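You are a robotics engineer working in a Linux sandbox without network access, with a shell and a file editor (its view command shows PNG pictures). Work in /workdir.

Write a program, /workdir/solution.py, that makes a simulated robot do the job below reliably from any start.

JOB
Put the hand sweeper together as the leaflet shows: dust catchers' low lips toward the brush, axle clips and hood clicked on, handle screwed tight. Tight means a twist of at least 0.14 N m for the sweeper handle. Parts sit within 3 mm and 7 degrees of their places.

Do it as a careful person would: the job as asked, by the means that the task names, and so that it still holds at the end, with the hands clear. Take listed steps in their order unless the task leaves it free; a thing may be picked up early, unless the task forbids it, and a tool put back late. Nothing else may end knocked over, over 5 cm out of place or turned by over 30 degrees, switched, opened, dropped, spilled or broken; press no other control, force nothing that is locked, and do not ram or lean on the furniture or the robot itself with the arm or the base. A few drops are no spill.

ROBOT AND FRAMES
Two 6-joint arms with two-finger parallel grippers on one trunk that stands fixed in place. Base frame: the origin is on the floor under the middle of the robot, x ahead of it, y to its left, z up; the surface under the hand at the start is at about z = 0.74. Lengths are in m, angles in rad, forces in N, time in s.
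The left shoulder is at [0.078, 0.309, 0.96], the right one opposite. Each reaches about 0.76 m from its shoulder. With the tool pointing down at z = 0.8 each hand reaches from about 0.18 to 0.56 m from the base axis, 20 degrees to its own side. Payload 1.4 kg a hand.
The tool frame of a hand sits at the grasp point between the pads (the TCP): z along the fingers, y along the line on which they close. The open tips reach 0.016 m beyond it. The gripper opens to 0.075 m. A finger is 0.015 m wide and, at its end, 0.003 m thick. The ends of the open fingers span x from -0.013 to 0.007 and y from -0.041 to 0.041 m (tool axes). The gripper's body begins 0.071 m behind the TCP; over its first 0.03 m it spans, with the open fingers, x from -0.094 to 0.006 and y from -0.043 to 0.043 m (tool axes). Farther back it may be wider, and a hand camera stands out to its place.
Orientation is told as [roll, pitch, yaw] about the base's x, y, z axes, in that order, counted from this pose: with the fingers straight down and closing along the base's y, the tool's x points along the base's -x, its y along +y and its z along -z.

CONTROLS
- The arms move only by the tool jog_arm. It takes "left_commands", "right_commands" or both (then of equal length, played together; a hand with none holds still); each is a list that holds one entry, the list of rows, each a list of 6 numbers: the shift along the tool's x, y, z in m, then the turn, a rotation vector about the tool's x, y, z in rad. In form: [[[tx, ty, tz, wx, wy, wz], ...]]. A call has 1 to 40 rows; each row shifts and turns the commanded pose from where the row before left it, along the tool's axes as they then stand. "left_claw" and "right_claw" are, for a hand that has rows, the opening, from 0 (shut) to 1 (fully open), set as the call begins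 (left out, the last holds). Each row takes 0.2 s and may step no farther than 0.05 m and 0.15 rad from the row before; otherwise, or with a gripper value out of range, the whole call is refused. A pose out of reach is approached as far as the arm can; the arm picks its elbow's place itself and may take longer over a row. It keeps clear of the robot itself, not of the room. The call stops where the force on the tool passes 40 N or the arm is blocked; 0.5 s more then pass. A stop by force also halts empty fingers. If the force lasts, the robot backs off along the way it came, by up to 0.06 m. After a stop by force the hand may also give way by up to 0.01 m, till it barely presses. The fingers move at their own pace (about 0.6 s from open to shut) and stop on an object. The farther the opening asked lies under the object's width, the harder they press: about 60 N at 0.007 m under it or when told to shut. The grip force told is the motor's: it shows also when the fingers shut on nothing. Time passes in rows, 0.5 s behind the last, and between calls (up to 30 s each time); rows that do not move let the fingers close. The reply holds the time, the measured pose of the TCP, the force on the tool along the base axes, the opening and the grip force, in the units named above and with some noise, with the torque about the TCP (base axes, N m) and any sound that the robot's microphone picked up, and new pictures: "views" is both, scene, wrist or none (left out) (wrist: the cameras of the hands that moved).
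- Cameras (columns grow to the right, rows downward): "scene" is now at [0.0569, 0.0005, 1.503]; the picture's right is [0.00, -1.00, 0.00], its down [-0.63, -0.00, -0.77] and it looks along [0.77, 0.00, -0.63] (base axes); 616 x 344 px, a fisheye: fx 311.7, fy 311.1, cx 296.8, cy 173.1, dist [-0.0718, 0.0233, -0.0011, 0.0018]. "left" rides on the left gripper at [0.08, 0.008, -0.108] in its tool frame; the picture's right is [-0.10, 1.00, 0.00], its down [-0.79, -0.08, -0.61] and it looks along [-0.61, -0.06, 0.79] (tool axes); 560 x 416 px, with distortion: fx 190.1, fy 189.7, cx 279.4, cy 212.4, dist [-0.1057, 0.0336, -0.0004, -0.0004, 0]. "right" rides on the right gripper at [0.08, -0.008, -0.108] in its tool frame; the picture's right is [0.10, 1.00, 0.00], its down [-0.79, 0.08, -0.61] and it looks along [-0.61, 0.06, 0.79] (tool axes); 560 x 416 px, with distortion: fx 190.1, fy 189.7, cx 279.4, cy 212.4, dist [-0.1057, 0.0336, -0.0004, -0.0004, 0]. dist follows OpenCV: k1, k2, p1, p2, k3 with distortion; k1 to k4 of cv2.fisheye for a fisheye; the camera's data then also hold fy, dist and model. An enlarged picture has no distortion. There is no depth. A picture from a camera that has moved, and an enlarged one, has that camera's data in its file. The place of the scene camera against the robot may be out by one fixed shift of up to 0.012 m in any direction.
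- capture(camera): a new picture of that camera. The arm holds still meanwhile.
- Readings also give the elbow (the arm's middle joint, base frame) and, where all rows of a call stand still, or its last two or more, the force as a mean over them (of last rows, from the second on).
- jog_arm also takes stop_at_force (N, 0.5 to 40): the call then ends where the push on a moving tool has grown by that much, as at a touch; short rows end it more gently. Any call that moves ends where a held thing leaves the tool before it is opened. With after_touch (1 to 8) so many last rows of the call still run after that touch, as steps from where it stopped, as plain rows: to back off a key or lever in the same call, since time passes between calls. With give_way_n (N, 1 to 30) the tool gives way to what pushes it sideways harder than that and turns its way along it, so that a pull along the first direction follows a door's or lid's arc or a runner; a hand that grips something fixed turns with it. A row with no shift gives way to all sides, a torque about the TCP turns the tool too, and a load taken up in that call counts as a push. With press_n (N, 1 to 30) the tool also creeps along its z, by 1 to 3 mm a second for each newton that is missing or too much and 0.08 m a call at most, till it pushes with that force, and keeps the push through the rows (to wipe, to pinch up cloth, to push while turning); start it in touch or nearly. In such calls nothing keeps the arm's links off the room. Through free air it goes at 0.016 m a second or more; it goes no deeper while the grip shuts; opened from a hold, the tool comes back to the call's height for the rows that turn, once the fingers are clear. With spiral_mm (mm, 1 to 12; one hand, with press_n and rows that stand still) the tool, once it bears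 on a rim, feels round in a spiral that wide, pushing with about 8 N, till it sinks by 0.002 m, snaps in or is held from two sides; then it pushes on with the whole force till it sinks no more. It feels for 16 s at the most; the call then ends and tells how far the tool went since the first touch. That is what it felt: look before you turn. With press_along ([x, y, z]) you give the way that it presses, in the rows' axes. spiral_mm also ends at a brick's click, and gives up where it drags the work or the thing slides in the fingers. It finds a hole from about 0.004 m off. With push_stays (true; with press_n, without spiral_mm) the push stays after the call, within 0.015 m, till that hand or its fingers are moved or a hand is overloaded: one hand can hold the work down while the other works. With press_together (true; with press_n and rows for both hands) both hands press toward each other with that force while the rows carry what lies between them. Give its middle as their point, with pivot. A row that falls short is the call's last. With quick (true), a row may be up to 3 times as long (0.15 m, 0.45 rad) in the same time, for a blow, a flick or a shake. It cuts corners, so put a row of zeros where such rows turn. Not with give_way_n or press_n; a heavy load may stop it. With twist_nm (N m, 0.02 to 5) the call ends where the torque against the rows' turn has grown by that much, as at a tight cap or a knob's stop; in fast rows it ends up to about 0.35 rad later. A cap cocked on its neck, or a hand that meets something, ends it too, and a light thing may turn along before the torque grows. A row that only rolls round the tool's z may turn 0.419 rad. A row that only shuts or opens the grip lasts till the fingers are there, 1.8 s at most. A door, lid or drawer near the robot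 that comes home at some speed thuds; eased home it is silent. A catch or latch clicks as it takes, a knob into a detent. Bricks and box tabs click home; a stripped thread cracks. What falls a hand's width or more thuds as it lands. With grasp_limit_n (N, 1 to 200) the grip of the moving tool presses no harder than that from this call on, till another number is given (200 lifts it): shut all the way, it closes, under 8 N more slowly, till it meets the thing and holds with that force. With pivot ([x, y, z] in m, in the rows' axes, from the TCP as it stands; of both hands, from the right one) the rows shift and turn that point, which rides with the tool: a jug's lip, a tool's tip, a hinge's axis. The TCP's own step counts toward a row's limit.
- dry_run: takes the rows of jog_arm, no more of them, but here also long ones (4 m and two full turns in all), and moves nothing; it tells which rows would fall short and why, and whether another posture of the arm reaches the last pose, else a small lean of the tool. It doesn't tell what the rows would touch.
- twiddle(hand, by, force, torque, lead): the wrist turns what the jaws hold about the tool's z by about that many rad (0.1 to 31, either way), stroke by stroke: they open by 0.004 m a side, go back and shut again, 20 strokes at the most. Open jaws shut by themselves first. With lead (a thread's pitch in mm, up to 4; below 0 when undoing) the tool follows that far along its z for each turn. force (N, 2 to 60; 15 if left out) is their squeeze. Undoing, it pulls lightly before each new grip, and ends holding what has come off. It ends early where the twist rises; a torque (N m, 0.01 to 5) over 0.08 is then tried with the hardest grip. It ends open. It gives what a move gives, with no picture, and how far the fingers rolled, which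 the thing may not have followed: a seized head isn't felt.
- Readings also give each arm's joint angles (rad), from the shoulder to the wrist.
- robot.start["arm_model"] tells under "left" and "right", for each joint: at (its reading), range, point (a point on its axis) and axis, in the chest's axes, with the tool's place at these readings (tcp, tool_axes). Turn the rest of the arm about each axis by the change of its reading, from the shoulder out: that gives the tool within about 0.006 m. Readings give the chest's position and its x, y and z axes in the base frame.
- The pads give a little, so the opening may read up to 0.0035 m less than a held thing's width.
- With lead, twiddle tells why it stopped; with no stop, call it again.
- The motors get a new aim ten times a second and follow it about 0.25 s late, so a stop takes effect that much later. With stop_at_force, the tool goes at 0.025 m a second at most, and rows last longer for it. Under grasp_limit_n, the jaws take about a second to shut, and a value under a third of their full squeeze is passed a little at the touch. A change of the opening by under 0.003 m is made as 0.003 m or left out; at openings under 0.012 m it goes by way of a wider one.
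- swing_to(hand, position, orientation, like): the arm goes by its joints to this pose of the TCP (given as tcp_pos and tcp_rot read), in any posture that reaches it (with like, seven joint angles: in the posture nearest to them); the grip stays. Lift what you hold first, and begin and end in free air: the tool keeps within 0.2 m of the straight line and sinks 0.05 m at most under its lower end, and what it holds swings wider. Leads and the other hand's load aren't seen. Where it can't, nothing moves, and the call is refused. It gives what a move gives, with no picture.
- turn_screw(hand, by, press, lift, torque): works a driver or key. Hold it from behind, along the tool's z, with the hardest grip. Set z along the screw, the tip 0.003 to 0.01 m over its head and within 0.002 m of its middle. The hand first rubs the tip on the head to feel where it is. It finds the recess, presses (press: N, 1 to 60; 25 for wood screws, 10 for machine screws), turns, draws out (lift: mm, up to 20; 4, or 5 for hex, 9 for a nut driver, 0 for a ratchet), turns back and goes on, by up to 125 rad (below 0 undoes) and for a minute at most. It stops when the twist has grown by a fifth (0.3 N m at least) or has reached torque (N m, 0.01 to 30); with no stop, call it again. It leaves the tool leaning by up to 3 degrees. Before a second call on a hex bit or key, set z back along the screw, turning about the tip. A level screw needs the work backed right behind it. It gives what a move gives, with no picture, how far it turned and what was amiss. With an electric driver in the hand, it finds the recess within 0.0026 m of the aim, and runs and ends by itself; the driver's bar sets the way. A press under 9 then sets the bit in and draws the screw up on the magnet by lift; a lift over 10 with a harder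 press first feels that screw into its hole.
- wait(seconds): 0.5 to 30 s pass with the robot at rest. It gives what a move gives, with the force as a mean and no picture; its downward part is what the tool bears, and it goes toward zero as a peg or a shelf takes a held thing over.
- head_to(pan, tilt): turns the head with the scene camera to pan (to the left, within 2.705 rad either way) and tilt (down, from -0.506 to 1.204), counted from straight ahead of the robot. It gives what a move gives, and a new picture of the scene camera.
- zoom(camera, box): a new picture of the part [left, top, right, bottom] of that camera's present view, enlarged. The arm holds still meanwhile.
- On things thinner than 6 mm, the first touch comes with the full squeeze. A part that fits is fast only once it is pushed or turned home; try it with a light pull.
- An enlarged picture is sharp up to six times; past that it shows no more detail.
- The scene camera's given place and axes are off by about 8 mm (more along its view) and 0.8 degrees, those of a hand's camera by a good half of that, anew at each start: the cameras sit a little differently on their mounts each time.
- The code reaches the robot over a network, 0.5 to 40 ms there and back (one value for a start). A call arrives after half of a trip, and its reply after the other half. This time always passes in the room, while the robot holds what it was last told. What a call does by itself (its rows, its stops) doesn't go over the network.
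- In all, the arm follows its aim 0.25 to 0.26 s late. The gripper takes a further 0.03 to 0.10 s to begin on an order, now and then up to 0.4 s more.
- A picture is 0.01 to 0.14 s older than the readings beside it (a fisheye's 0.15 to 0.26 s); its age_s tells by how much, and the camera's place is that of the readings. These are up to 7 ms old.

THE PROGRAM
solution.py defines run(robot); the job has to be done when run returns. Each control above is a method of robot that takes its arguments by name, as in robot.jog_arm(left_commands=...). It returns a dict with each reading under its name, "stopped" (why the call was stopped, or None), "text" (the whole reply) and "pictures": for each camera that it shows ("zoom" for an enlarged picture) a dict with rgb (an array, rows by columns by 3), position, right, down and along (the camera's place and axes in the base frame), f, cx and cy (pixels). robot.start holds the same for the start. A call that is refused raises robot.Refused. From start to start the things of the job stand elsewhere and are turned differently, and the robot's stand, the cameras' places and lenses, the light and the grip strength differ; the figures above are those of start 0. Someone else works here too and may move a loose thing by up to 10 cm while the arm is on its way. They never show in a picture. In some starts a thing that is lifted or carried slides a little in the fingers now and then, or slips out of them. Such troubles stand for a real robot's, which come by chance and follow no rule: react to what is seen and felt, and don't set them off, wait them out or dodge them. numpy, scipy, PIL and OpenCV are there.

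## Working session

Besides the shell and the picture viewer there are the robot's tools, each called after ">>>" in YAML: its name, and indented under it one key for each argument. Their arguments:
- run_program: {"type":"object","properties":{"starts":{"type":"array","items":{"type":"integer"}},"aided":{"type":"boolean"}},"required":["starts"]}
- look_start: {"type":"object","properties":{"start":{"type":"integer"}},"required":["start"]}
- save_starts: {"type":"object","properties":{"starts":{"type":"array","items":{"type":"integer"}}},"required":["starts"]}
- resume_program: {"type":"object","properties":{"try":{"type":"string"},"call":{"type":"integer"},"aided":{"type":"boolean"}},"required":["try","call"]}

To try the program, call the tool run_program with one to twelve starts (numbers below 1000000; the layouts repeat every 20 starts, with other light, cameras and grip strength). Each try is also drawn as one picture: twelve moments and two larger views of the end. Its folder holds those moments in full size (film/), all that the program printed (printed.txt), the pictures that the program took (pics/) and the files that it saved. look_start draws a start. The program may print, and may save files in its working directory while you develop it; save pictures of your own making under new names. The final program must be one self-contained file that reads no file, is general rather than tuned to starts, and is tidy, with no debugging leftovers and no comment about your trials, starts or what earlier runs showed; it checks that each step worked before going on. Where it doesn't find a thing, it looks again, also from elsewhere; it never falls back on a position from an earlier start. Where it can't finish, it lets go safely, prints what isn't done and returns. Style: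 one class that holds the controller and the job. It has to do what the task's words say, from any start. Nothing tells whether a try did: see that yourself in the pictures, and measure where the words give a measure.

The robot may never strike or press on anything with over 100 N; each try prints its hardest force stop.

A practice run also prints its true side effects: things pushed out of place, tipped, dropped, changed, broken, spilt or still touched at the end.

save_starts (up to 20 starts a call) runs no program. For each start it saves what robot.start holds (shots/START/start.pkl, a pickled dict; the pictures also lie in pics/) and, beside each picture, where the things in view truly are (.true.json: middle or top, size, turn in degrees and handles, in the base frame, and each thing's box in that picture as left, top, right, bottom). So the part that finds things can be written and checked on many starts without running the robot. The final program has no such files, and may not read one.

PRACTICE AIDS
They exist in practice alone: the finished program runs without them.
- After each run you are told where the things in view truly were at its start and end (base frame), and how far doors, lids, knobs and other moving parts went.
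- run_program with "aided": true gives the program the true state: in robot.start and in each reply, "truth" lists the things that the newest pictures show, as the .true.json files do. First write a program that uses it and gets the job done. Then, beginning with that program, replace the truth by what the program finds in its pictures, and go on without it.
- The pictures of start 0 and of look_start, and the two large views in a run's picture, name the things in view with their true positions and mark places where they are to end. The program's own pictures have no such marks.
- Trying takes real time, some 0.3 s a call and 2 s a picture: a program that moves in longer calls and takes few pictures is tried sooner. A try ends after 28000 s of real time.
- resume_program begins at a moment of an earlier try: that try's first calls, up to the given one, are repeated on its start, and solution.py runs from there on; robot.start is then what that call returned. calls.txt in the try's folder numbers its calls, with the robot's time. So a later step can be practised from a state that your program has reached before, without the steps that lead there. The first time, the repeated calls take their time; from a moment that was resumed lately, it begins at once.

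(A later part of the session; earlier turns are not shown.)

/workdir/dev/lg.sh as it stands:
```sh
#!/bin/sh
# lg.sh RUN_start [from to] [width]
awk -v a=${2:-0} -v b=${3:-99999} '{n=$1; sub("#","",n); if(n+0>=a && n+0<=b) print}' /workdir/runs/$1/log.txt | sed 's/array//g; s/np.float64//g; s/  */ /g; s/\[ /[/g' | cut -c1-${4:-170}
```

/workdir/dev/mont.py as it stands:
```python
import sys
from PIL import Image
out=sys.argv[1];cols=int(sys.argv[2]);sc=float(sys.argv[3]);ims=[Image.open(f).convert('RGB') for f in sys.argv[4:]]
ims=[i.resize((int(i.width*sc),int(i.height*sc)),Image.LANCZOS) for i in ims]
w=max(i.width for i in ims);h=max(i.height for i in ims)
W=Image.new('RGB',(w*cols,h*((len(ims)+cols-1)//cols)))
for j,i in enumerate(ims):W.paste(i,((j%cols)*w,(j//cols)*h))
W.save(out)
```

View /tmp/m.jpg

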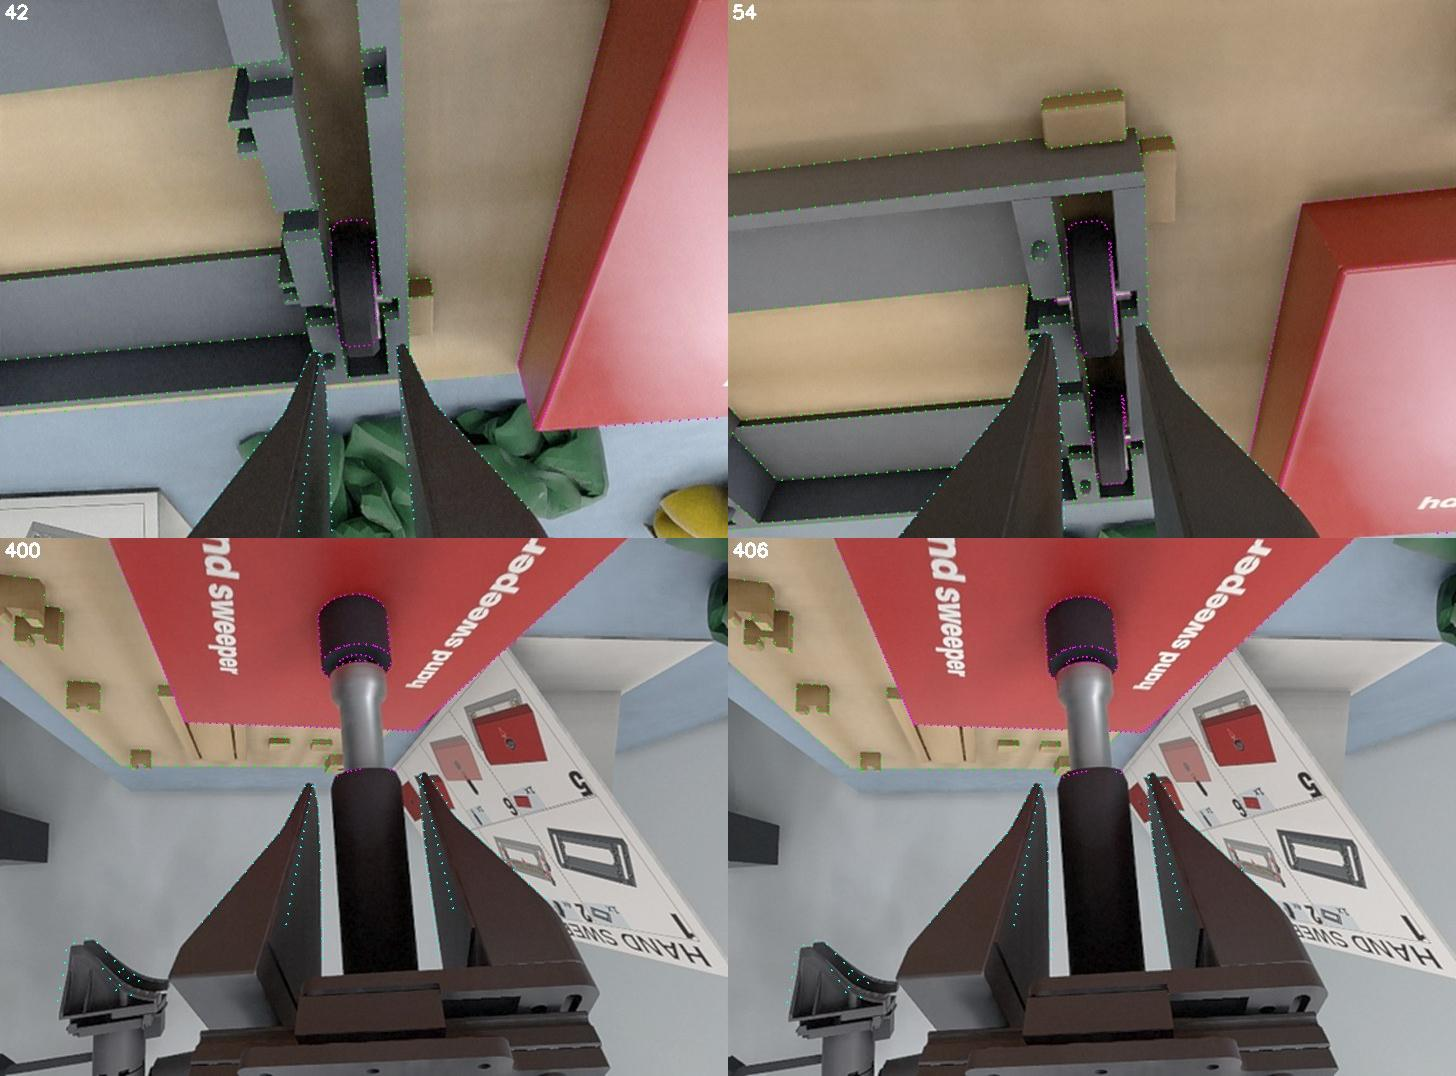

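```bash
cd /workdir && dev/lg.sh 027_start3 145 250 150 | grep -v "frame \[4\|frame \[3\|JIGG\|== ch"; dev/lg.sh 027_start3 395 414 | grep -v "frame \[4\|frame \[3"; python3 dev/mont.py /tmp/m.jpg 2 1.0 runs/027_start3/ov/0157.jpg runs/027_start3/ov/0188.jpg runs/027_start3/ov/0208.jpg runs/027_start3/ov/0407.jpg; ls runs/027_start3/ov | grep jpg | sed -n '30,52p' | tr '\n' ' '
```

```text
#146 t216 look left [(0.9, 384)] at [33.76 81.91 83.8 ] surprise [0.36 -0.22 0.57 -0.33 -0.37 0.24]
#146 t216 load [(0.89, 134)] in frame [-0.34 81.46 56.67 0.28 -0.58 -179.5 ] by [-1.23 0.18 -1.04 0.13 0.91 0.06] op 5.0
#153 t221 look left [(0.9, 444)] at [31.74 80.07 70.71] surprise [-0.54 -0.99 -0.42 0.07 -0.07 -0.18]
#153 t221 load [(0.91, 129)] in frame [-2.21 79.55 43.59 0.27 -0.22 179.71] by [-0.03 0.02 -0.01 0.02 -0. -0. ] op 5.0
#156 t224 look left [(0.92, 454)] at [30.19 83.05 70.4 ] surprise [-0.32 0.8 -0.16 -0.07 -0.03 0.15]
#156 t224 load [(0.9, 124)] in frame [-3.92 82.89 43.21 -0.33 -0.58 -179.75] by [0.01 -0.01 -0.02 -0.02 0.01 0.01] op 5.0
#163 t240 SETBACK the axle clip catches on the frame
#163 t240 plan axle clip (0.0, 'left', 'put', ([39.99, 80.95, 28.02, -0.02, -0.01, -180. ])) cpu 0.0
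#165 t241 look left [(0.91, 391)] at [35.43 80.93 88.07] surprise [-0.79 -0.64 0.3 -0.01 -0.14 -0.01]
#165 t241 load [(0.91, 132)] in frame [2.1 80.62 61.04 0. 0.98 -179.72] by [0.08 0.02 -0. 0.05 -0.1 -0.03] op 5.0
#167 t243 look left [(0.91, 419)] at [32.07 82.94 72.93] surprise [-0.18 1.21 0.02 -0.03 -0.01 0.21]
#167 t243 load [(0.91, 128)] in frame [-1.7 82.72 45.75 -0.13 0.07 -179.47] by [0.03 -0.02 -0.03 -0.01 -0.03 0.02] op 5.0
#174 t248 look left [(0.88, 457)] at [31.34 80.28 70.84] surprise [-0.42 -1.15 -0.24 0.01 -0.02 -0.15]
#174 t248 load [(0.91, 131)] in frame [-2.66 79.97 43.6 -0.1 -0.42 179.8 ] by [-0.01 0. 0.01 -0.01 0.01 -0. ] op 5.0
#177 t250 look left [(0.92, 436)] at [31.72 82.14 70.97] surprise [-0.12 0.61 0.43 -0.08 -0.12 0.16]
#177 t250 load [(0.91, 133)] in frame [-2.25 82.02 43.74 -0.35 -0.33 -179.71] by [-0.01 -0.01 0.02 -0.01 0.01 -0. ] op 5.0
#186 t268 SETBACK the axle clip catches on the frame
#186 t268 plan axle clip (0.0, 'left', 'put', ([40.01, 80.9 , 28.08, -0.03, -0.02, 179.94])) cpu 0.0
#188 t269 look left [(0.9, 367)] at [34.34 81.88 87.04] surprise [-0.38 1.19 0.26 0.07 -0.06 0.18]
#188 t269 load [(0.9, 130)] in frame [0.85 81.52 59.82 0.14 0.54 -179.95] by [0.11 0.01 -0.08 0.02 -0.08 0.01] op 5.0
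#190 t270 look left [(0.9, 451)] at [31.89 81.33 73.02] surprise [-0.41 -0.45 -0.02 0.03 -0.1 -0.06]
#190 t270 load [(0.91, 132)] in frame [-2.06 80.98 45.68 0.08 -0.41 179.99] by [0.02 -0.01 -0.01 -0.01 -0.03 0. ] op 5.0
#197 t278 PRESS from [0.73 81.32 29.01 -0.1 -0.08 -179.94]
 #199 jog_arm {'heard': 'snap'}
#200 t281 pressed [[-0.0, 0.0, 12.0], [-0.0, 1.0, 17.0], [-2.0, 1.0, -0.0]] [0.36 81.9 28.91 -0.26 -0.14 -179.95]
#200 t281 LET GO at [0.36 81.9 28.91 -0.26 -0.14 -179.95] F [-1.6 0.6 -0.2]
#204 t285 look left [(0.89, 539)] at [31.45 81.69 78.35] surprise [-0.75 -0.51 -0.52 0.05 0.04 -0.01]
#204 t285 refit axle clip [(0.98, 159)] [40.04 80.89 28.39 0.03 0.02 179.95] by [0.02 -0.01 0.3 -0.06 -0.04 0.02]
#204 t285 plan axle clip (11.0, 'left', 'pass', ([-7.35, -150.03, 116.12, -45.22, -24.62, 171.71])) cpu 0.1
#204 t285 PICK left axle clip [153.98 -78.19 5.24 -96.47 0.09 86.28] tool [8.43 -39.79 -99.13]
#206 t291 look left [(0.96, 510)] at [152.04 -18.71 64.65] surprise [-1.51 -1.54 0.2 0.3 -0.02 -0.2 ]
#206 t291 find axle clip [(0.96, 131), (0.95, 125), (0.95, 131), (0.95, 124)] [153.48 -78.29 5.28 -96.31 0.17 86.43]
#208 t292 look left [(0.94, 406)] at [150.37 -17.69 41.43] surprise [-0.12 1.19 -0.01 0.04 -0.01 -0.02]
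#208 t292 refit axle clip [(0.94, 121)] [153.57 -77.59 5.74 -96.11 -0. 86.39] by [0.08 0.7 0.46 0.18 0.19 -0.04]
#210 t296 SETBACK the fingers do not get down to the axle clip
#212 t303 plan axle clip (10.6, 'left', 'pass', ([-7.47, -149.7 , 115.9 , -44.95, -18.96, 179.47])) cpu 0.1
#212 t303 PICK left axle clip [153.57 -77.59 5.74 -96.11 -0. 86.39] tool [7.04 -29.81 -97.12]
#214 t308 look left [(0.96, 512)] at [150.77 -19.7 62.98] surprise [-0.43 1.67 -0.61 0.07 0.05 0.13]
#214 t308 find axle clip [(0.96, 138), (0.93, 129), (0.95, 137), (0.93, 128)] [153.43 -78.32 5.26 -96.36 0.11 86.4 ]
#216 t310 look left [(0.96, 399)] at [150. -21.67 42.36] surprise [-0.46 0.46 0. 0.08 -0.02 -0.2 ]
#216 t310 refit axle clip [(0.98, 129)] [153.53 -77.86 5.57 -96.11 0.02 86.44] by [0.11 0.46 0.31 0.11 0.24 0.04]
#217 t312 GRIP miss [-0.05 0.97 -0.19 -0.05 -0.14 0.07]
#220 t315 look left [(0.95, 439)] at [149.79 -21.96 41.08] surprise [-0.76 0.45 -1.98 0.06 0.02 0.06]
#220 t315 load [(0.95, 48)] in frame [110.47 -76.41 27.76 -95.51 -0.22 86.34] by [-0.19 0.24 0.31 0.14 0.08 -0.04] op 5.0
#220 t315 plan axle clip (8.5, 'left', 'pass', ([-7.53, -149.48, 115.76, -44.9 , -19.09, 179.26])) cpu 0.0
#222 t324 look left [(0.93, 604)] at [-54.91 -140.09 143.18] surprise [-0.12 0.36 0.29 0.03 -0.04 -0.28]
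#222 t324 load [(1.0, 35)] in frame [-47.04 -148.14 114.62 -45.04 -19.02 179.09] by [-0.07 0.11 0.07 -0.01 -0.01 -0.06] op 5.0
#224 t327 look right [(0.9, 433)] at [9.9 -221.24 183.07] surprise [2.15 0.47 -0.13 0.19 -0.35 0.04]
#226 t329 look right [(0.95, 472)] at [-3.21 -186.25 150.09] surprise [-0.08 0.11 -0.74 -0.05 -0.02 0.13]
#228 t331 look right [(0.97, 466)] at [-5.84 -182.68 145.26] surprise [-0.49 -0.24 -0.82 -0.11 0.09 0.02]
#229 t333 GRIP miss [0.49 -0.14 0.19 0.21 0.21 -0.22]
#230 t335 LET GO at [-46.91 -146.28 114.03 -44.23 -18.65 178.68] F [2.02 -0.22 -0.67]
#235 t342 look right [(0.96, 543)] at [-9.11 -164.71 132.24] surprise [-0.1 -0.4 -0.75 -0.09 0.05 0.09]
#235 t342 load [(0.85, 92)] in frame [-47.97 -147.38 113.43 -43.65 -18.7 179.23] by [-0.21 -0.61 0.9 -0.39 -0.13 0.64] op 5.0
#235 t342 plan axle clip (0.4, 'right', 'put', ([39.83, -81.1 , 27.99, -0.03, -0.02, 179.93])) cpu 0.0
#237 t347 look right [(0.86, 504)] at [32.59 -79.79 80.61] surprise [-1.09 1.21 -3.92 0.16 -0.16 -0.12]
#237 t347 load [(0.87, 105)] in frame [-0.22 -79.12 56.02 -0.46 0.56 179.96] by [0.28 0.04 0.05 -0.1 -0.4 0.2 ] op 5.0
#244 t352 look right [(0.92, 537)] at [31.99 -84.26 67.75] surprise [0.59 -1.05 -0.8 0.02 0.09 -0.12]
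#244 t352 load [(0.78, 112)] in frame [-1. -84.06 43.06 0.62 0.01 179.8 ] by [0. 0.03 0. 0.07 -0.02 -0.13] op 5.0
#247 t354 look right [(0.9, 521)] at [30.87 -83.66 67.33] surprise [-0.35 -0.5 -0.37 -0.05 0.02 -0.13]
#247 t354 load [(0.78, 111)] in frame [-2.26 -83.41 42.58 0.45 -0.36 179.9 ] by [0.01 -0.05 -0.02 -0.02 0.02 -0.05] op 5.0
#250 t359 PRESS from [1.63 -80.22 27.91 -0.2 0.47 179.86]
#396 t562 look right [(0.8, 176)] at [32.41 0.84 168.27] surprise [-1.97 -0.41 -4.59 -0.82 -0. 0.46]
#396 t562 load [(0.33, 66)] in frame [-1.17 2.31 100.06 -0.25 -0.47 15.26] by [0. 0. 0. 0. 0. 0.] op 26.1
#396 t562 load [(0.45, 81)] in frame [-8.99 -6.55 99.75 -4.23 5.32 15.43] by [-7.85 -8.83 -0.31 -5.35 4.55 0.33] op 26.1
#402 t567 look right [(0.71, 180)] at [38.13 1.32 157.26] surprise [0.28 -0.88 -1.12 -0.07 -0.03 -0.03]
#402 t567 load [(0.43, 83)] in frame [2.85 0.19 88.55 -0.51 -0.99 14.83] by [0.32 0.13 0.09 0.12 -0.22 -0.01] op 26.1
#407 t571 look right [(0.71, 174)] at [37.86 1.9 159.8 ] surprise [-0.07 -0.51 -0.33 0.03 0. -0.04]
#407 t571 load [(0.36, 81)] in frame [2.08 0.83 91.06 -0.36 -0.6 14.8 ] by [0. 0. 0. 0. 0. 0.] op 26.1
#407 t571 load [(0.4, 93)] in frame [2.08 0.83 91.06 -0.36 -0.6 14.8 ] by [0. 0. 0. 0. 0. 0.] op 26.1
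#407 t571 SETBACK the handle is not in the fingers as it was
#407 t571 == checkpoint recover
#407 t571 LET GO at [2.08 0.83 91.06 -0.36 -0.6 14.8 ] F [-1. -1.8 -0.6]
 #410 jog_arm {'heard': 'thud'}
 #411 jog_arm {'heard': 'thud, thud'}
#414 t581 spotted [('handle', None)]
#414 t581 SETBACK no handle is found within reach
#414 t581 cpu 103 offsets [([0.47, 0.56, -0.2 , 1.87, -0.06, 1.48]), ([0.4 , 0.42, 0.69, 0.29, -0.63, -1.31])] board [415.33 149.61 747.81 0.05 0.38 0.46] lags [[[-8.0, -
0105.jpg 0107.jpg 0109.jpg 0117.jpg 0120.jpg 0121.jpg 0123.jpg 0125.jpg 0129.jpg 0131.jpg 0133.jpg 0135.jpg 0137.jpg 0144.jpg 0146.jpg 0153.jpg 0156.jpg 0165.jpg 0167.jpg 0174.jpg 0177.jpg 0188.jpg 0190.jpg Traceback (most recent call last):
  File "/workdir/dev/mont.py", line 3, in <module>
    out=sys.argv[1];cols=int(sys.argv[2]);sc=float(sys.argv[3]);ims=[Image.open(f).convert('RGB') for f in sys.argv[4:]]
                                                                     ~~~~~~~~~~^^^
    fp = builtins.open(filename, "rb")
FileNotFoundError: [Errno 2] No such file or directory: 'runs/027_start3/ov/0157.jpg'
```

```bash
cd /workdir && wc -l src/*.py dev/*.py && cat src/a_geom.py
```

```text
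   177 src/a_geom.py
   288 src/b_model.py
   345 src/c_vision.py
   754 src/d_job.py
    61 dev/base.py
    48 dev/bundle.py
    29 dev/cams.py
    48 dev/ctl.py
    11 dev/draw.py
    25 dev/e1.py
    36 dev/e2.py
    35 dev/e3.py
    22 dev/e4.py
     8 dev/env.py
   171 dev/harness.py
    60 dev/hbundle.py
     8 dev/mont.py
    36 dev/off.py
    69 dev/pmodel.py
    14 dev/rect.py
    27 dev/shapefit.py
     6 dev/sub.py
     4 dev/t1.py
     7 dev/t2.py
    41 dev/t3.py
    21 dev/t4.py
    16 dev/tiletest.py
     6 dev/trace.py
    13 dev/x1.py
  2386 total
import collections
import functools
import itertools
import math
from types import SimpleNamespace

import cv2
import numpy as np
from scipy.spatial.transform import Rotation

X, Y, Z = np.eye(3)


# ---------------------------------------------------------------- rigid motions

def turn(vector):
    """Rotation matrix of a rotation vector given in degrees."""
    return Rotation.from_rotvec(np.array(vector, float), degrees=True).as_matrix()


def turn_of(matrix):
    """Rotation vector, in degrees, of a rotation matrix or a pose."""
    return Rotation.from_matrix(matrix[:3, :3]).as_rotvec(degrees=True)


def pose(place=(0, 0, 0), axes=np.eye(3)):
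    result = np.eye(4)
    result[:3, :3], result[:3, 3] = axes, place
    return result


def inverse(a):
    return pose(-a[:3, :3].T @ a[:3, 3], a[:3, :3].T)


def carry(a, points):
    return np.asarray(points, float) @ a[:3, :3].T + a[:3, 3]


def shifted(a, shift):
    return pose(a[:3, 3] + shift, a[:3, :3])


def turned(a, vector, about=None):
    """Pose a, turned by a rotation vector about a point (its own origin if none)."""
    about = a[:3, 3] if about is None else np.asarray(about, float)
    return pose(about, turn(vector)) @ pose(-about) @ a


def screw(six):
    return pose(six[:3], turn(six[3:]))


def screw_of(a):
    return np.r_[a[:3, 3], turn_of(a)]


def gap(a, b):
    """Shift and turn, along the common axes, that take pose a to pose b."""
    return np.r_[b[:3, 3] - a[:3, 3], turn_of(b[:3, :3] @ a[:3, :3].T)]


def unit(v):
    v = np.asarray(v, float)
    return v / (np.linalg.norm(v, axis=-1, keepdims=True) + 1e-12)


def norm(v):
    return float(np.linalg.norm(v))


# ---------------------------------------------------------------- shapes

WOOD, GREY, YELLOW, BLUE, WHITE, RED, BLACK, STEEL, TABLE, OLIVE, UNKNOWN = range(11)
PAINTS = np.array([[170, 140, 100], [98, 103, 112], [210, 175, 45], [55, 92, 145],
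                   [180, 180, 176], [170, 50, 50], [36, 36, 38], [135, 135, 135],
                   [105, 125, 145], [110, 90, 40], [90, 90, 90]], float)
VIVID = (YELLOW, BLUE)
# How the paints look, in light and in shade, once the board is brought to its own colour.
PALETTE = [(WOOD, (170, 140, 100)), (WOOD, (90, 70, 48)), (WHITE, (110, 113, 92)), (WHITE, (190, 195, 160)),
           (YELLOW, (85, 58, 12)), (YELLOW, (200, 158, 50)), (RED, (90, 28, 14)), (RED, (170, 75, 60)),
           (RED, (205, 135, 122)), (TABLE, (134, 152, 143)), (TABLE, (80, 94, 92)), (BLUE, (35, 42, 60)),
           (BLUE, (55, 85, 115)), (BLACK, (30, 26, 22)), (BLACK, (42, 42, 36)), (GREY, (88, 90, 86))]


def loft(lower, upper, paint, round_=False, drawn=True):
    """A convex solid between two rings of points. Only drawn solids give edges to fit."""
    lower, upper = np.array(lower, float), np.array(upper, float)
    count = len(lower)
    corners = np.r_[lower, upper]
    low2, up2 = np.roll(lower, -1, 0), np.roll(upper, -1, 0)
    normals = unit(np.r_[np.cross(up2 - lower, upper - low2),
                         [np.cross(lower, low2).sum(0), np.cross(upper, up2).sum(0)]])
    anchors = np.r_[(lower + low2 + upper + up2) / 4, [lower.mean(0), upper.mean(0)]]
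    normals *= np.sign(((anchors - corners.mean(0)) * normals).sum(1))[:, None]
    sides = normals[:count]
    caps = [np.tile(normals[count + i], (count, 1)) for i in (0, 1)]
    edges = np.concatenate([np.stack([lower, low2, sides, caps[0]], 1),
                            np.stack([upper, up2, sides, caps[1]], 1),
                            np.stack([lower, upper, sides, np.roll(sides, 1, 0)], 1)])
    smooth = np.r_[np.zeros(2 * count, bool), np.full(count, round_)]
    keep = slice(None) if drawn else slice(0)
    return SimpleNamespace(planes=np.c_[normals, (normals * anchors).sum(1)], corners=corners,
                           edges=edges[keep], smooth=smooth[keep], paint=paint)


def box(xs, ys, zs, paint, drawn=True):
    ring = [(xs[0], ys[0]), (xs[1], ys[0]), (xs[1], ys[1]), (xs[0], ys[1])]
    return loft(*[[(x, y, z) for x, y in ring] for z in zs], paint, drawn=drawn)


def prism(outline, ys, paint):
    """An outline of (x, z) points, drawn out along y."""
    return loft(*[[(x, y, z) for x, z in outline] for y in ys], paint)


def rod(axis, through, ends, radii, paint, sides=24, drawn=True, rims=(True, True)):
    """A cylinder or cone along axis 0, 1 or 2. rims tells which of its ends show as edges."""
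    angles = (np.arange(sides) + 0.5) * 2 * np.pi / sides
    rings = [np.roll(np.c_[np.full(sides, end), r * np.cos(angles), r * np.sin(angles)], axis, 1)
             + through for end, r in zip(ends, np.broadcast_to(radii, 2))]
    solid = loft(*rings, paint, round_=True)
    keep = np.repeat([*rims, True], sides) & drawn
    solid.edges, solid.smooth = solid.edges[keep], solid.smooth[keep]
    return solid


def around(middle, half):
    return middle - half, middle + half


def shape(solids):
    """Solids packed into arrays for ray casting."""
    most = max(len(s.planes) for s in solids)
    dots = np.concatenate([np.linspace(a, b, int(norm(b - a) / 10) + 2) for s in solids for a, b in s.edges[:, :2]]
                          + [s.corners for s in solids])
    return SimpleNamespace(
        dots=dots[np.unique(np.rint(dots / 3), axis=0, return_index=True)[1]],
        planes=np.array([np.r_[s.planes, np.tile(s.planes[-1], (most - len(s.planes), 1))]
                         for s in solids], np.float32),
        low=np.array([s.corners.min(0) for s in solids], np.float32),
        high=np.array([s.corners.max(0) for s in solids], np.float32),
        middle=(dots.min(0) + dots.max(0)) / 2, hulls=[s.corners for s in solids],
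        edges=np.concatenate([s.edges for s in solids]),
        smooth=np.concatenate([s.smooth for s in solids]),
        paints=np.array([s.paint for s in solids]))


def cast(bodies, origin, rays):
    """Depth, surface normal, paint and body number where rays first meet (shape, pose) bodies."""
    depth, normal = np.full(len(rays), 1e5), np.tile(Z, (len(rays), 1))
    paint, owner = np.full(len(rays), TABLE), np.full(len(rays), -1)
    for number, (form, place) in enumerate(bodies):
        start = carry(inverse(place), origin).astype(np.float32)
        ways = (rays @ place[:3, :3] + 1e-9).astype(np.float32)
        a, b = (form.low.min(0) - start) / ways, (form.high.max(0) - start) / ways
        near = np.flatnonzero(np.minimum(a, b).max(1).clip(0) <= np.maximum(a, b).min(1))
        enter, leave = np.float32(0), np.float32(1e5)
        for k in range(3):
            a = (form.low[:, k] - start[k]) / ways[near, k, None]
            b = (form.high[:, k] - start[k]) / ways[near, k, None]
            enter, leave = np.maximum(enter, np.minimum(a, b)), np.minimum(leave, np.maximum(a, b))
        ray, solid = np.nonzero(enter <= leave)
        ray = near[ray]
        slope = np.einsum('pkc,pc->pk', form.planes[solid, :, :3], ways[ray])
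        reach = (form.planes[:, :, 3] - form.planes[:, :, :3] @ start)[solid] / (slope + 1e-12)
        entries = np.where(slope < 0, reach, -1e9)
        face, first = entries.argmax(1), entries.max(1)
        hit = (first <= np.where(slope >= 0, reach, 1e9).min(1)) & (first > 0) & (first < depth[ray])
        order = np.flatnonzero(hit)
        order = order[np.argsort(-first[order])]
        ray, solid = ray[order], solid[order]
        depth[ray], paint[ray], owner[ray] = first[order], form.paints[solid], number
        normal[ray] = form.planes[solid, face[order], :3] @ place[:3, :3].T
    return depth, normal, paint, owner
```

```bash
cd /workdir && cat src/b_model.py
```

```text
def clearance(bodies, points, radii, far=12.0):
    """The least room between balls and (shape, pose) bodies, told up to far."""
    least = far
    for form, place in bodies:
        local, reach = carry(inverse(place), points), far + radii[:, None]
        near = np.flatnonzero(((local > form.low.min(0) - reach) & (local < form.high.max(0) + reach)).all(1))
        local = local[near]
        outside = np.maximum(form.low - local[:, None], local[:, None] - form.high).clip(0)
        apart = np.linalg.norm(outside, axis=2)
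        point, solid = np.nonzero(apart < reach[near])
        if len(point):
            planes = form.planes[solid]
            depth = (np.einsum('pkc,pc->pk', planes[:, :, :3], local[point]) - planes[:, :, 3]).max(1)
            room = np.where(depth > 0, np.maximum(depth, apart[point, solid]), depth)
            least = min(least, float((room - radii[near[point]]).min()))
    return least


# ---------------------------------------------------------------- the kit (mm)
# The board's axes are the working frame: x away from the robot, y to its left, z up from its top.

SIDES = (1, -1)
ORIGIN = (0, 0, 0)
BOARD_HALF = np.array([160, 410])
TABLE_TOP = -9
NEST = (40, 0, 0)
AXLE_HEIGHT = 20.5
WHEEL_STANDS = [(-110.5, y, AXLE_HEIGHT) for y in (90, 30, -30, -90)]
ROLLER_STAND = (-120.5, -265.3, 20.2)
COMB_STANDS = [(-55.1, -265.4, 2), (-15.1, -265.4, 2)]
HANDLE_STAND = (125, -365, 4)
SEARCHED = (200, 500)


def board_shape():
    solids = [box((-160, 160), (-410, 410), (TABLE_TOP, 0), WOOD),
              box((-159, 159), (-409, 409), (-40, -0.5), WOOD, drawn=False),
              box((-260, 420), (-600, 700), (-40, TABLE_TOP), TABLE, drawn=False),
              box((-68, -2.2), around(-265.4, 85.2), (0, 9.7), WOOD),
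              box(around(HANDLE_STAND[0], 20.1), around(HANDLE_STAND[1], 20.1), (0, 15.7), WOOD)]
    cradles = [(stand, 7.5, 13.6) for stand in WHEEL_STANDS] + [(ROLLER_STAND, 76, 82.2)]
    for s in SIDES:
        for t in SIDES:
            solids += [box((NEST[0] + t * 76.9, NEST[0] + t * 86.3), (s * 85.3, s * 106.7), (0, 9.7), WOOD),
                       box((NEST[0] + t * 51.4, NEST[0] + t * 72.8), (s * 110.7, s * 120.2), (0, 9.7), WOOD),
                       box(around(60 + t * 25, 11.7), (-245 + s * 45.4, -245 + s * 66), (0, 7.3), WOOD)]
        for (x, y, _), inner, outer in cradles:
            ys = (y + s * inner, y + s * outer)
            solids.append(box(around(x, 9.7), ys, (0, 17.5), WOOD))
            solids += [box((x + t * 4.5, x + t * 9.7), ys, (17.5, 22.6), WOOD) for t in SIDES]
    return shape(solids)


def frame_shape():
    solids = []
    for s in SIDES:
        solids += [box((s * 72.1, s * 76), (-110, 110), (0, 28), GREY),
                   box((s * 30, s * 72.1), (-76, 76), (0, 4), GREY),
                   box((-72.1, 72.1), (s * 107, s * 110), (0, 28), GREY)]
        for ys, notches in (((s * 76, s * 86.1), (-36, 0, 36)), ((s * 102, s * 107), (-36, 36))):
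            solids.append(box((-72.1, 72.1), ys, (0, 17.7), GREY))
            starts = [(-72.1, -72.1)] + [(x + 3.4, x + 5) for x in notches]
            ends = [(x - 3.4, x - 5) for x in notches] + [(72.1, 72.1)]
            for (a, a_top), (b, b_top) in zip(starts, ends):
                solids.append(prism([(a, 17.7), (b, 17.7), (b, 26), (b_top, 28), (a_top, 28), (a, 26)], ys, GREY))
        for t in SIDES:
            peg, ys = (t * 58, s * 81, 0), (s * 71, s * 76)
            solids += [rod(2, peg, (28, 31.8), 2.4, GREY, 12), rod(2, peg, (31.8, 34.6), (2.4, 1.2), GREY, 12),
                       box(around(t * 25, 4.55), ys, (0, 16), GREY)]
            cheek = ((4.55, 16), (1.8, 16), (1.8, 26), (2.9, 28), (4.55, 28))
            solids += [prism([(t * 25 + u * x, z) for x, z in cheek], ys, GREY) for u in SIDES]
    return shape(solids)


def wheel_shape():
    return shape([rod(1, ORIGIN, (-4, 4), 20, BLACK), rod(1, ORIGIN, (-6.6, 6.6), 14.6, WHITE),
                  rod(1, ORIGIN, (-12.3, 12.3), 3, STEEL, 12)]
                 + [rod(1, ORIGIN, (s * 4, s * 6), (20, 18), BLACK) for s in SIDES])


def roller_shape():
    return shape([rod(1, ORIGIN, (-50, 50), 18.5, BLACK, rims=(False, False)),
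                  rod(1, ORIGIN, (-68, 68), 8.1, YELLOW), rod(1, ORIGIN, (-74.9, 74.9), 7.3, BLACK),
                  rod(1, ORIGIN, (-83.6, 83.6), 3, STEEL, 12)]
                 + [rod(1, ORIGIN, (s * 68, s * 69.7), (8.1, 7.35), YELLOW) for s in SIDES]
                 + [rod(1, ORIGIN, (s * 83.6, s * 84.8), (3, 2), STEEL, 12) for s in SIDES])


def clip_shape():
    return shape([box((-68.1, 68.1), (-4.9, 4.9), (0, 5.8), YELLOW),
                  box((-15.8, 15.8), (-2.7, 2.7), (5.8, 24.6), YELLOW)]
                 + [box(around(x, 2.3), (-4, 4), (-3, 0), YELLOW) for x in (-36, 0, 36)]
                 + [rod(2, (s * 58, 0, 0), (-0.02, 5.82), 2.8, BLACK, 12) for s in SIDES])


def comb_shape():
    return shape([box((-1.45, 1.45), (-75.5, 75.5), (8, 17.9), BLUE),
                  box((-1.45, 1.45), (-15.8, 15.8), (17.9, 35.9), BLUE),
                  box((-1, 1), (-70, 70), (0, 8), UNKNOWN, drawn=False)]
                 + [box((-1.45, 1.45), (s * 70, s * 75.4), (0, 8), BLUE) for s in SIDES])


def catcher_shape():
    """Its low lip is at +x."""
    return shape([box((-20.35, 20.35), (-74.9, 74.9), (0, 2), WHITE),
                  box((-20.35, -18), (-74.9, 74.9), (2, 22), WHITE),
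                  box((18, 20.35), (-74.9, 74.9), (2, 6.7), WHITE),
                  box((-17.4, 12), (-2.3, 2.3), (2, 45.9), WHITE)]
                 + [box((-18, 18), (s * 72.6, s * 74.9), (2, 22), WHITE) for s in SIDES])


def hood_shape():
    rings = [[(x, y, z), (-x, y, z), (-x, -y, z), (x, -y, z)] for x, y, z in ((79.4, 113.9, 0.5), (78.4, 112.3, 36.8))]
    return shape([loft(*rings, RED), rod(2, ORIGIN, (36.8, 56.5), 13.8, BLACK, rims=(True, False)),
                  rod(2, ORIGIN, (56.5, 56.6), 13.8, STEEL), rod(2, ORIGIN, (56.6, 56.65), 7.2, BLACK)])


def handle_shape():
    """From the tip of its thread upward."""
    profile = [((0, 2), (3.3, 4.8), BLACK, (True, False)), ((2, 12), 4.8, BLACK, (False, False)),
               ((12, 23), 11, STEEL, (True, False)), ((23, 27.5), (11, 8), STEEL, (False, False)),
               ((27.5, 53), 8, STEEL, (False, False)), ((53, 56), (12.2, 13.2), BLACK, (True, False)),
               ((56, 128), 13.2, BLACK, (False, False)), ((128, 133), (13.2, 9.6), BLACK, (False, True))]
    return shape([rod(2, ORIGIN, ends, radii, paint, rims=rims) for ends, radii, paint, rims in profile])


# ---------------------------------------------------------------- hands and arms

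DOWN = np.diag([-1.0, 1.0, -1.0])
PAD = np.array([-2.0, 0.0, 10.0])
FINGER_FRONT = 6.5
FINGER_CUTS = np.array([(16, -6.8, 2.45), (-11.5, -26.5, 7.35), (-38, -43, 18.4), (-60, -93, 27.4)])  # z, back, thick
FRICTION = np.array([7.5, 11.0, 8.5, 6.5, 5.5, 5.0]) / 1000
BACKLASH = 0.004
STIFFNESS = np.array([80.0, 80.0, 80.0, 10.0, 10.0, 10.0])
SIDEWAYS = np.array([True, False, False, False, True, True])
JOINT_LOW = np.array([-2.5, -1.5, 0.2, -1.27, -1.5, -2.04])
JOINT_HIGH = np.array([2.5, 2.0, 2.75, 1.76, 1.5, 2.04])


@functools.lru_cache(maxsize=64)
def hand_shape(opening):
    solids = [box((-94, 10), (-46, 46), (-101, -62), UNKNOWN, drawn=False),
              rod(2, (-44.5, 0, 0), (-270, -101), 42, UNKNOWN, 12, drawn=False),
              box((-15, 85), (-14, 14), (-142, -116), UNKNOWN, drawn=False),
              box((72, 110), (-24, 24), (-138, -109), UNKNOWN, drawn=False)]
    for s in SIDES:
        inner = s * (opening / 2 + 0.23)
        rings = [[(FINGER_FRONT, inner, z), (FINGER_FRONT, inner + s * thick, z),
                  (back, inner + s * thick, z), (back, inner, z)] for z, back, thick in FINGER_CUTS]
        solids += [loft(a, b, BLACK) for a, b in zip(rings, rings[1:])]
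        solids.append(box((-94, 10), (inner - s * 3, inner + s * 28), (-72, -52), UNKNOWN, drawn=False))
    return shape(solids)


@functools.lru_cache(maxsize=None)
def hand_balls(opening):
    """Centres and radii of balls that cover the hand, in the tool's axes."""
    balls = [(88, 0, -118, 28)] + [(x, 0, -128, 11) for x in range(0, 80, 15)]
    balls += [(-44.5, 0, z, 44) for z in range(-125, -280, -30)]
    balls += [(x, y, z, 11) for x in np.linspace(-87, 0, 7) for y in np.linspace(-38, 38, 6) for z in (-72, -95)]
    for z in (16, 14, 11, 8, 4, 0, -5, -11, -18, -25, -32, -39, -46, -53, -60, -68):
        back, thick = (np.interp(-z, -FINGER_CUTS[:, 0], FINGER_CUTS[:, k]) for k in (1, 2))
        balls += [(x, s * (opening / 2 + out), z, max(-z - 5, 0) / 15) for s in SIDES for out in (0, thick)
                  for x in np.linspace(back, FINGER_FRONT, 4 + int(-back / 12))]
    balls = np.array(balls, float)
    return balls[:, :3], balls[:, 3]


TIPS = hand_balls(0)[0][:, 2] > 5
JAW_PLAY = 13


def first_joint(side):
    return np.array([60.0, 300.0 if side == 'left' else -300.0, 960.0])


def joints_of(side, tool):
    """The six joint angles for a tool pose in the base frame, and how far the arm stretches for it."""
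    x, y, z = tool[:3, :3].T
    wrist = tool[:3, 3] - 166.1 * z - 44.5 * x - first_joint(side)
    swing = math.atan2(wrist[1], wrist[0])
    out = np.array([math.cos(swing), math.sin(swing), 0])
    pitch = math.atan2(z @ out, z[2]) % math.tau
    far, high = wrist @ out - 20 - 74 * math.sin(pitch), wrist[2] - 74 * math.cos(pitch)
    stretch = math.hypot(far, high)
    elbow = math.acos(max(-1, min(0.975, (stretch ** 2 - 264 ** 2 - 252.2 ** 2) / (2 * 264 * 252.2))))
    shoulder = math.atan2(far, high) - math.atan2(252.2 * math.sin(elbow), 264 + 252.2 * math.cos(elbow))
    hinge = Z * math.sin(pitch) - out * math.cos(pitch)
    aside = math.asin(max(-1, min(1, z[1] * out[0] - z[0] * out[1])))
    return np.array([swing, shoulder, elbow, pitch - shoulder - elbow, aside,
                     math.atan2(-y @ hinge, -x @ hinge)]), stretch


def tool_of(side, joints):
    a = np.degrees(joints)
    links = ((first_joint(side), Z), (20 * X, Y), (264 * Z, Y), (252.2 * Z, Y), (74 * Z, -X), (166.1 * Z, -Z))
    turns = turn([axis * angle for (_, axis), angle in zip(links, a)])
    tool = np.eye(4)
    for (offset, _), axes in zip(links, turns):
        tool = tool @ pose(offset, axes)
    return tool @ pose(44.5 * X)


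def give(side, joints, point, push):
    """How far the aim must lie beyond the springy joints for a point of the tool to push upward (N)."""
    tool = tool_of(side, joints) @ pose(point)
    rates = np.array([gap(tool, tool_of(side, joints + nudge) @ pose(point)) for nudge in np.eye(6) * 1e-5]) * 1e5
    return push * rates[:, 2] / 1000 / STIFFNESS


# ---------------------------------------------------------------- kinds of parts

PITCHES = (-20, -10, 0, 10, 20, 30, 40, 48)
HALF_TURN = pose(axes=turn(180 * Z))


def grasps(deepest, closing, approach, width, final=False, cost=0.0, pitches=PITCHES, liked=15):
    """Ways to hold a part, each a tool pose in its axes, with the fingertips reaching as far as deepest."""
    found = []
    for y in (closing, -closing):
        for pitch in pitches:
            axes = np.array([np.cross(y, approach), y, approach]).T @ turn(-pitch * Y)
            beyond = max((np.array([x, 0, FINGER_CUTS[0, 0]]) - PAD) @ axes.T @ approach
                         for x in (FINGER_FRONT, FINGER_CUTS[0, 1]))
            found.append(SimpleNamespace(tool=pose(deepest - axes @ PAD - beyond * approach, axes), width=width,
                                         way=approach, final=final, cost=cost + ((pitch - liked) / 25) ** 2))
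    return found


def kind(name, form, paints, lies, holds, goals, period=180, spin=None, lean=(3, 3), entry=10, drop=0,
         clicks=False, leaning=(), weight=0.0):
    """A kind of part.

    lies are its resting poses on a flat top, period the yaw after which it looks the same, and spin the axis
    that it is round about. goals are its places in the frame. It first meets the frame at entry above them,
    and is let go at drop above them.
    """
    flat, leaning = lies[:2] if len(lies) > 2 else lies[:1], list(leaning)
    twins = [pose(axes=turn(yaw * Z)) for yaw in range(0, 360, 15 if spin == 2 else period)]
    return SimpleNamespace(**locals())


def lying(height, axis=Z, angle=0):
    return pose((0, 0, height), turn(axis * angle))


WHEEL = kind('wheel', wheel_shape(), [BLACK], [lying(20), lying(11.5, X, 70)],
             grasps((0, 0, 5), Y, -Z, 13.2, final=True, pitches=(0, 10, 20, 30)),
             [pose((x, y, AXLE_HEIGHT)) for y in (94, -94) for x in (36, -36)],
             spin=1, entry=28, drop=3.5)
ROLLER = kind('brush roller', roller_shape(), [BLACK], [lying(18.5)],
              grasps((0, 0, -8), X, -Z, 37, final=True, liked=10),
              [pose((0, 0, AXLE_HEIGHT))], spin=1, entry=15, weight=0.3)
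CLIP = kind('axle clip', clip_shape(), [YELLOW], [lying(5.2, X, 96.5), lying(5.2, X, -96.5), lying(7.3)],
            grasps((0, 0, 9), Y, -Z, 5.4, final=True)
            + [hold for s in SIDES for t in SIDES for hold in grasps((t * 48, s * 3.4, 2.9), Z, s * Y, 5.8)]
            + [hold for s in SIDES for hold in grasps((0, s * 2.2, 15), X, s * Y, 31.6, cost=2)],
            [pose((0, y, 28)) for y in (81, -81)], lean=(14, 3), entry=10, clicks=True,
            leaning=[lying(5, X, roll) for roll in (62, -62)])
CATCHER = kind('dust catcher', catcher_shape(), [WHITE], [lying(0)],
               grasps((-2.7, 0, 29), Y, -Z, 4.6, final=True)
               + grasps((-2.7, 0, 29), X, -Z, 29.4, final=True, cost=3),
               [pose((51, 0, 4), turn(180 * Z)), pose((-51, 0, 4))], period=360, lean=(3, 12), entry=31)
COMB = kind('brush comb', comb_shape(), [BLUE], [shifted(lying(1.5, Y, 90), -18 * X), lying(0)],
            grasps((0, 0, 21), Y, -Z, 31.6, final=True) + grasps((0, 0, 21), X, -Z, 2.9, final=True, cost=3),
            [pose((x, 0, 16)) for x in (25, -25)], entry=18)
HOOD = kind('hood', hood_shape(), [RED], [lying(0)],
            [hold for yaw in range(0, 180, 30) for hold in
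             grasps((0, 0, 39), turn(yaw * Z) @ Y, -Z, 28, final=True, cost=min(yaw, 180 - yaw) / 30)],
            [pose((0, 0, 22))], entry=10, clicks=True, weight=2.1)
HANDLE = kind('handle', handle_shape(), [BLACK], [lying(11, X, 86)],
              [SimpleNamespace(tool=pose(72 * Z, axes) @ pose((5, 0, -2)), width=26.8, way=axes[:, 2], final=True,
                               cost=((tilt - 55) / 20) ** 2)
               for tilt in (45, 55, 65) for axes in [turn(-tilt * Y) @ DOWN]],
              [pose((0, 0, 65.8))], period=360, spin=2, entry=13, drop=7.3, weight=1.0)
LEAFLET = (WHEEL, ROLLER, CLIP, CATCHER, COMB, HOOD, HANDLE)


def upright(sort, place, up=Z):
    """The same pose of a round part, rolled so that its z is as near to up as can be."""
    if sort.spin != 1 or abs(place[:3, 1] @ up) > 0.99:
        return place
    y = place[:3, 1]
    x = unit(np.cross(y, up))
    return pose(place[:3, 3], np.array([x, y, np.cross(x, y)]).T)
```

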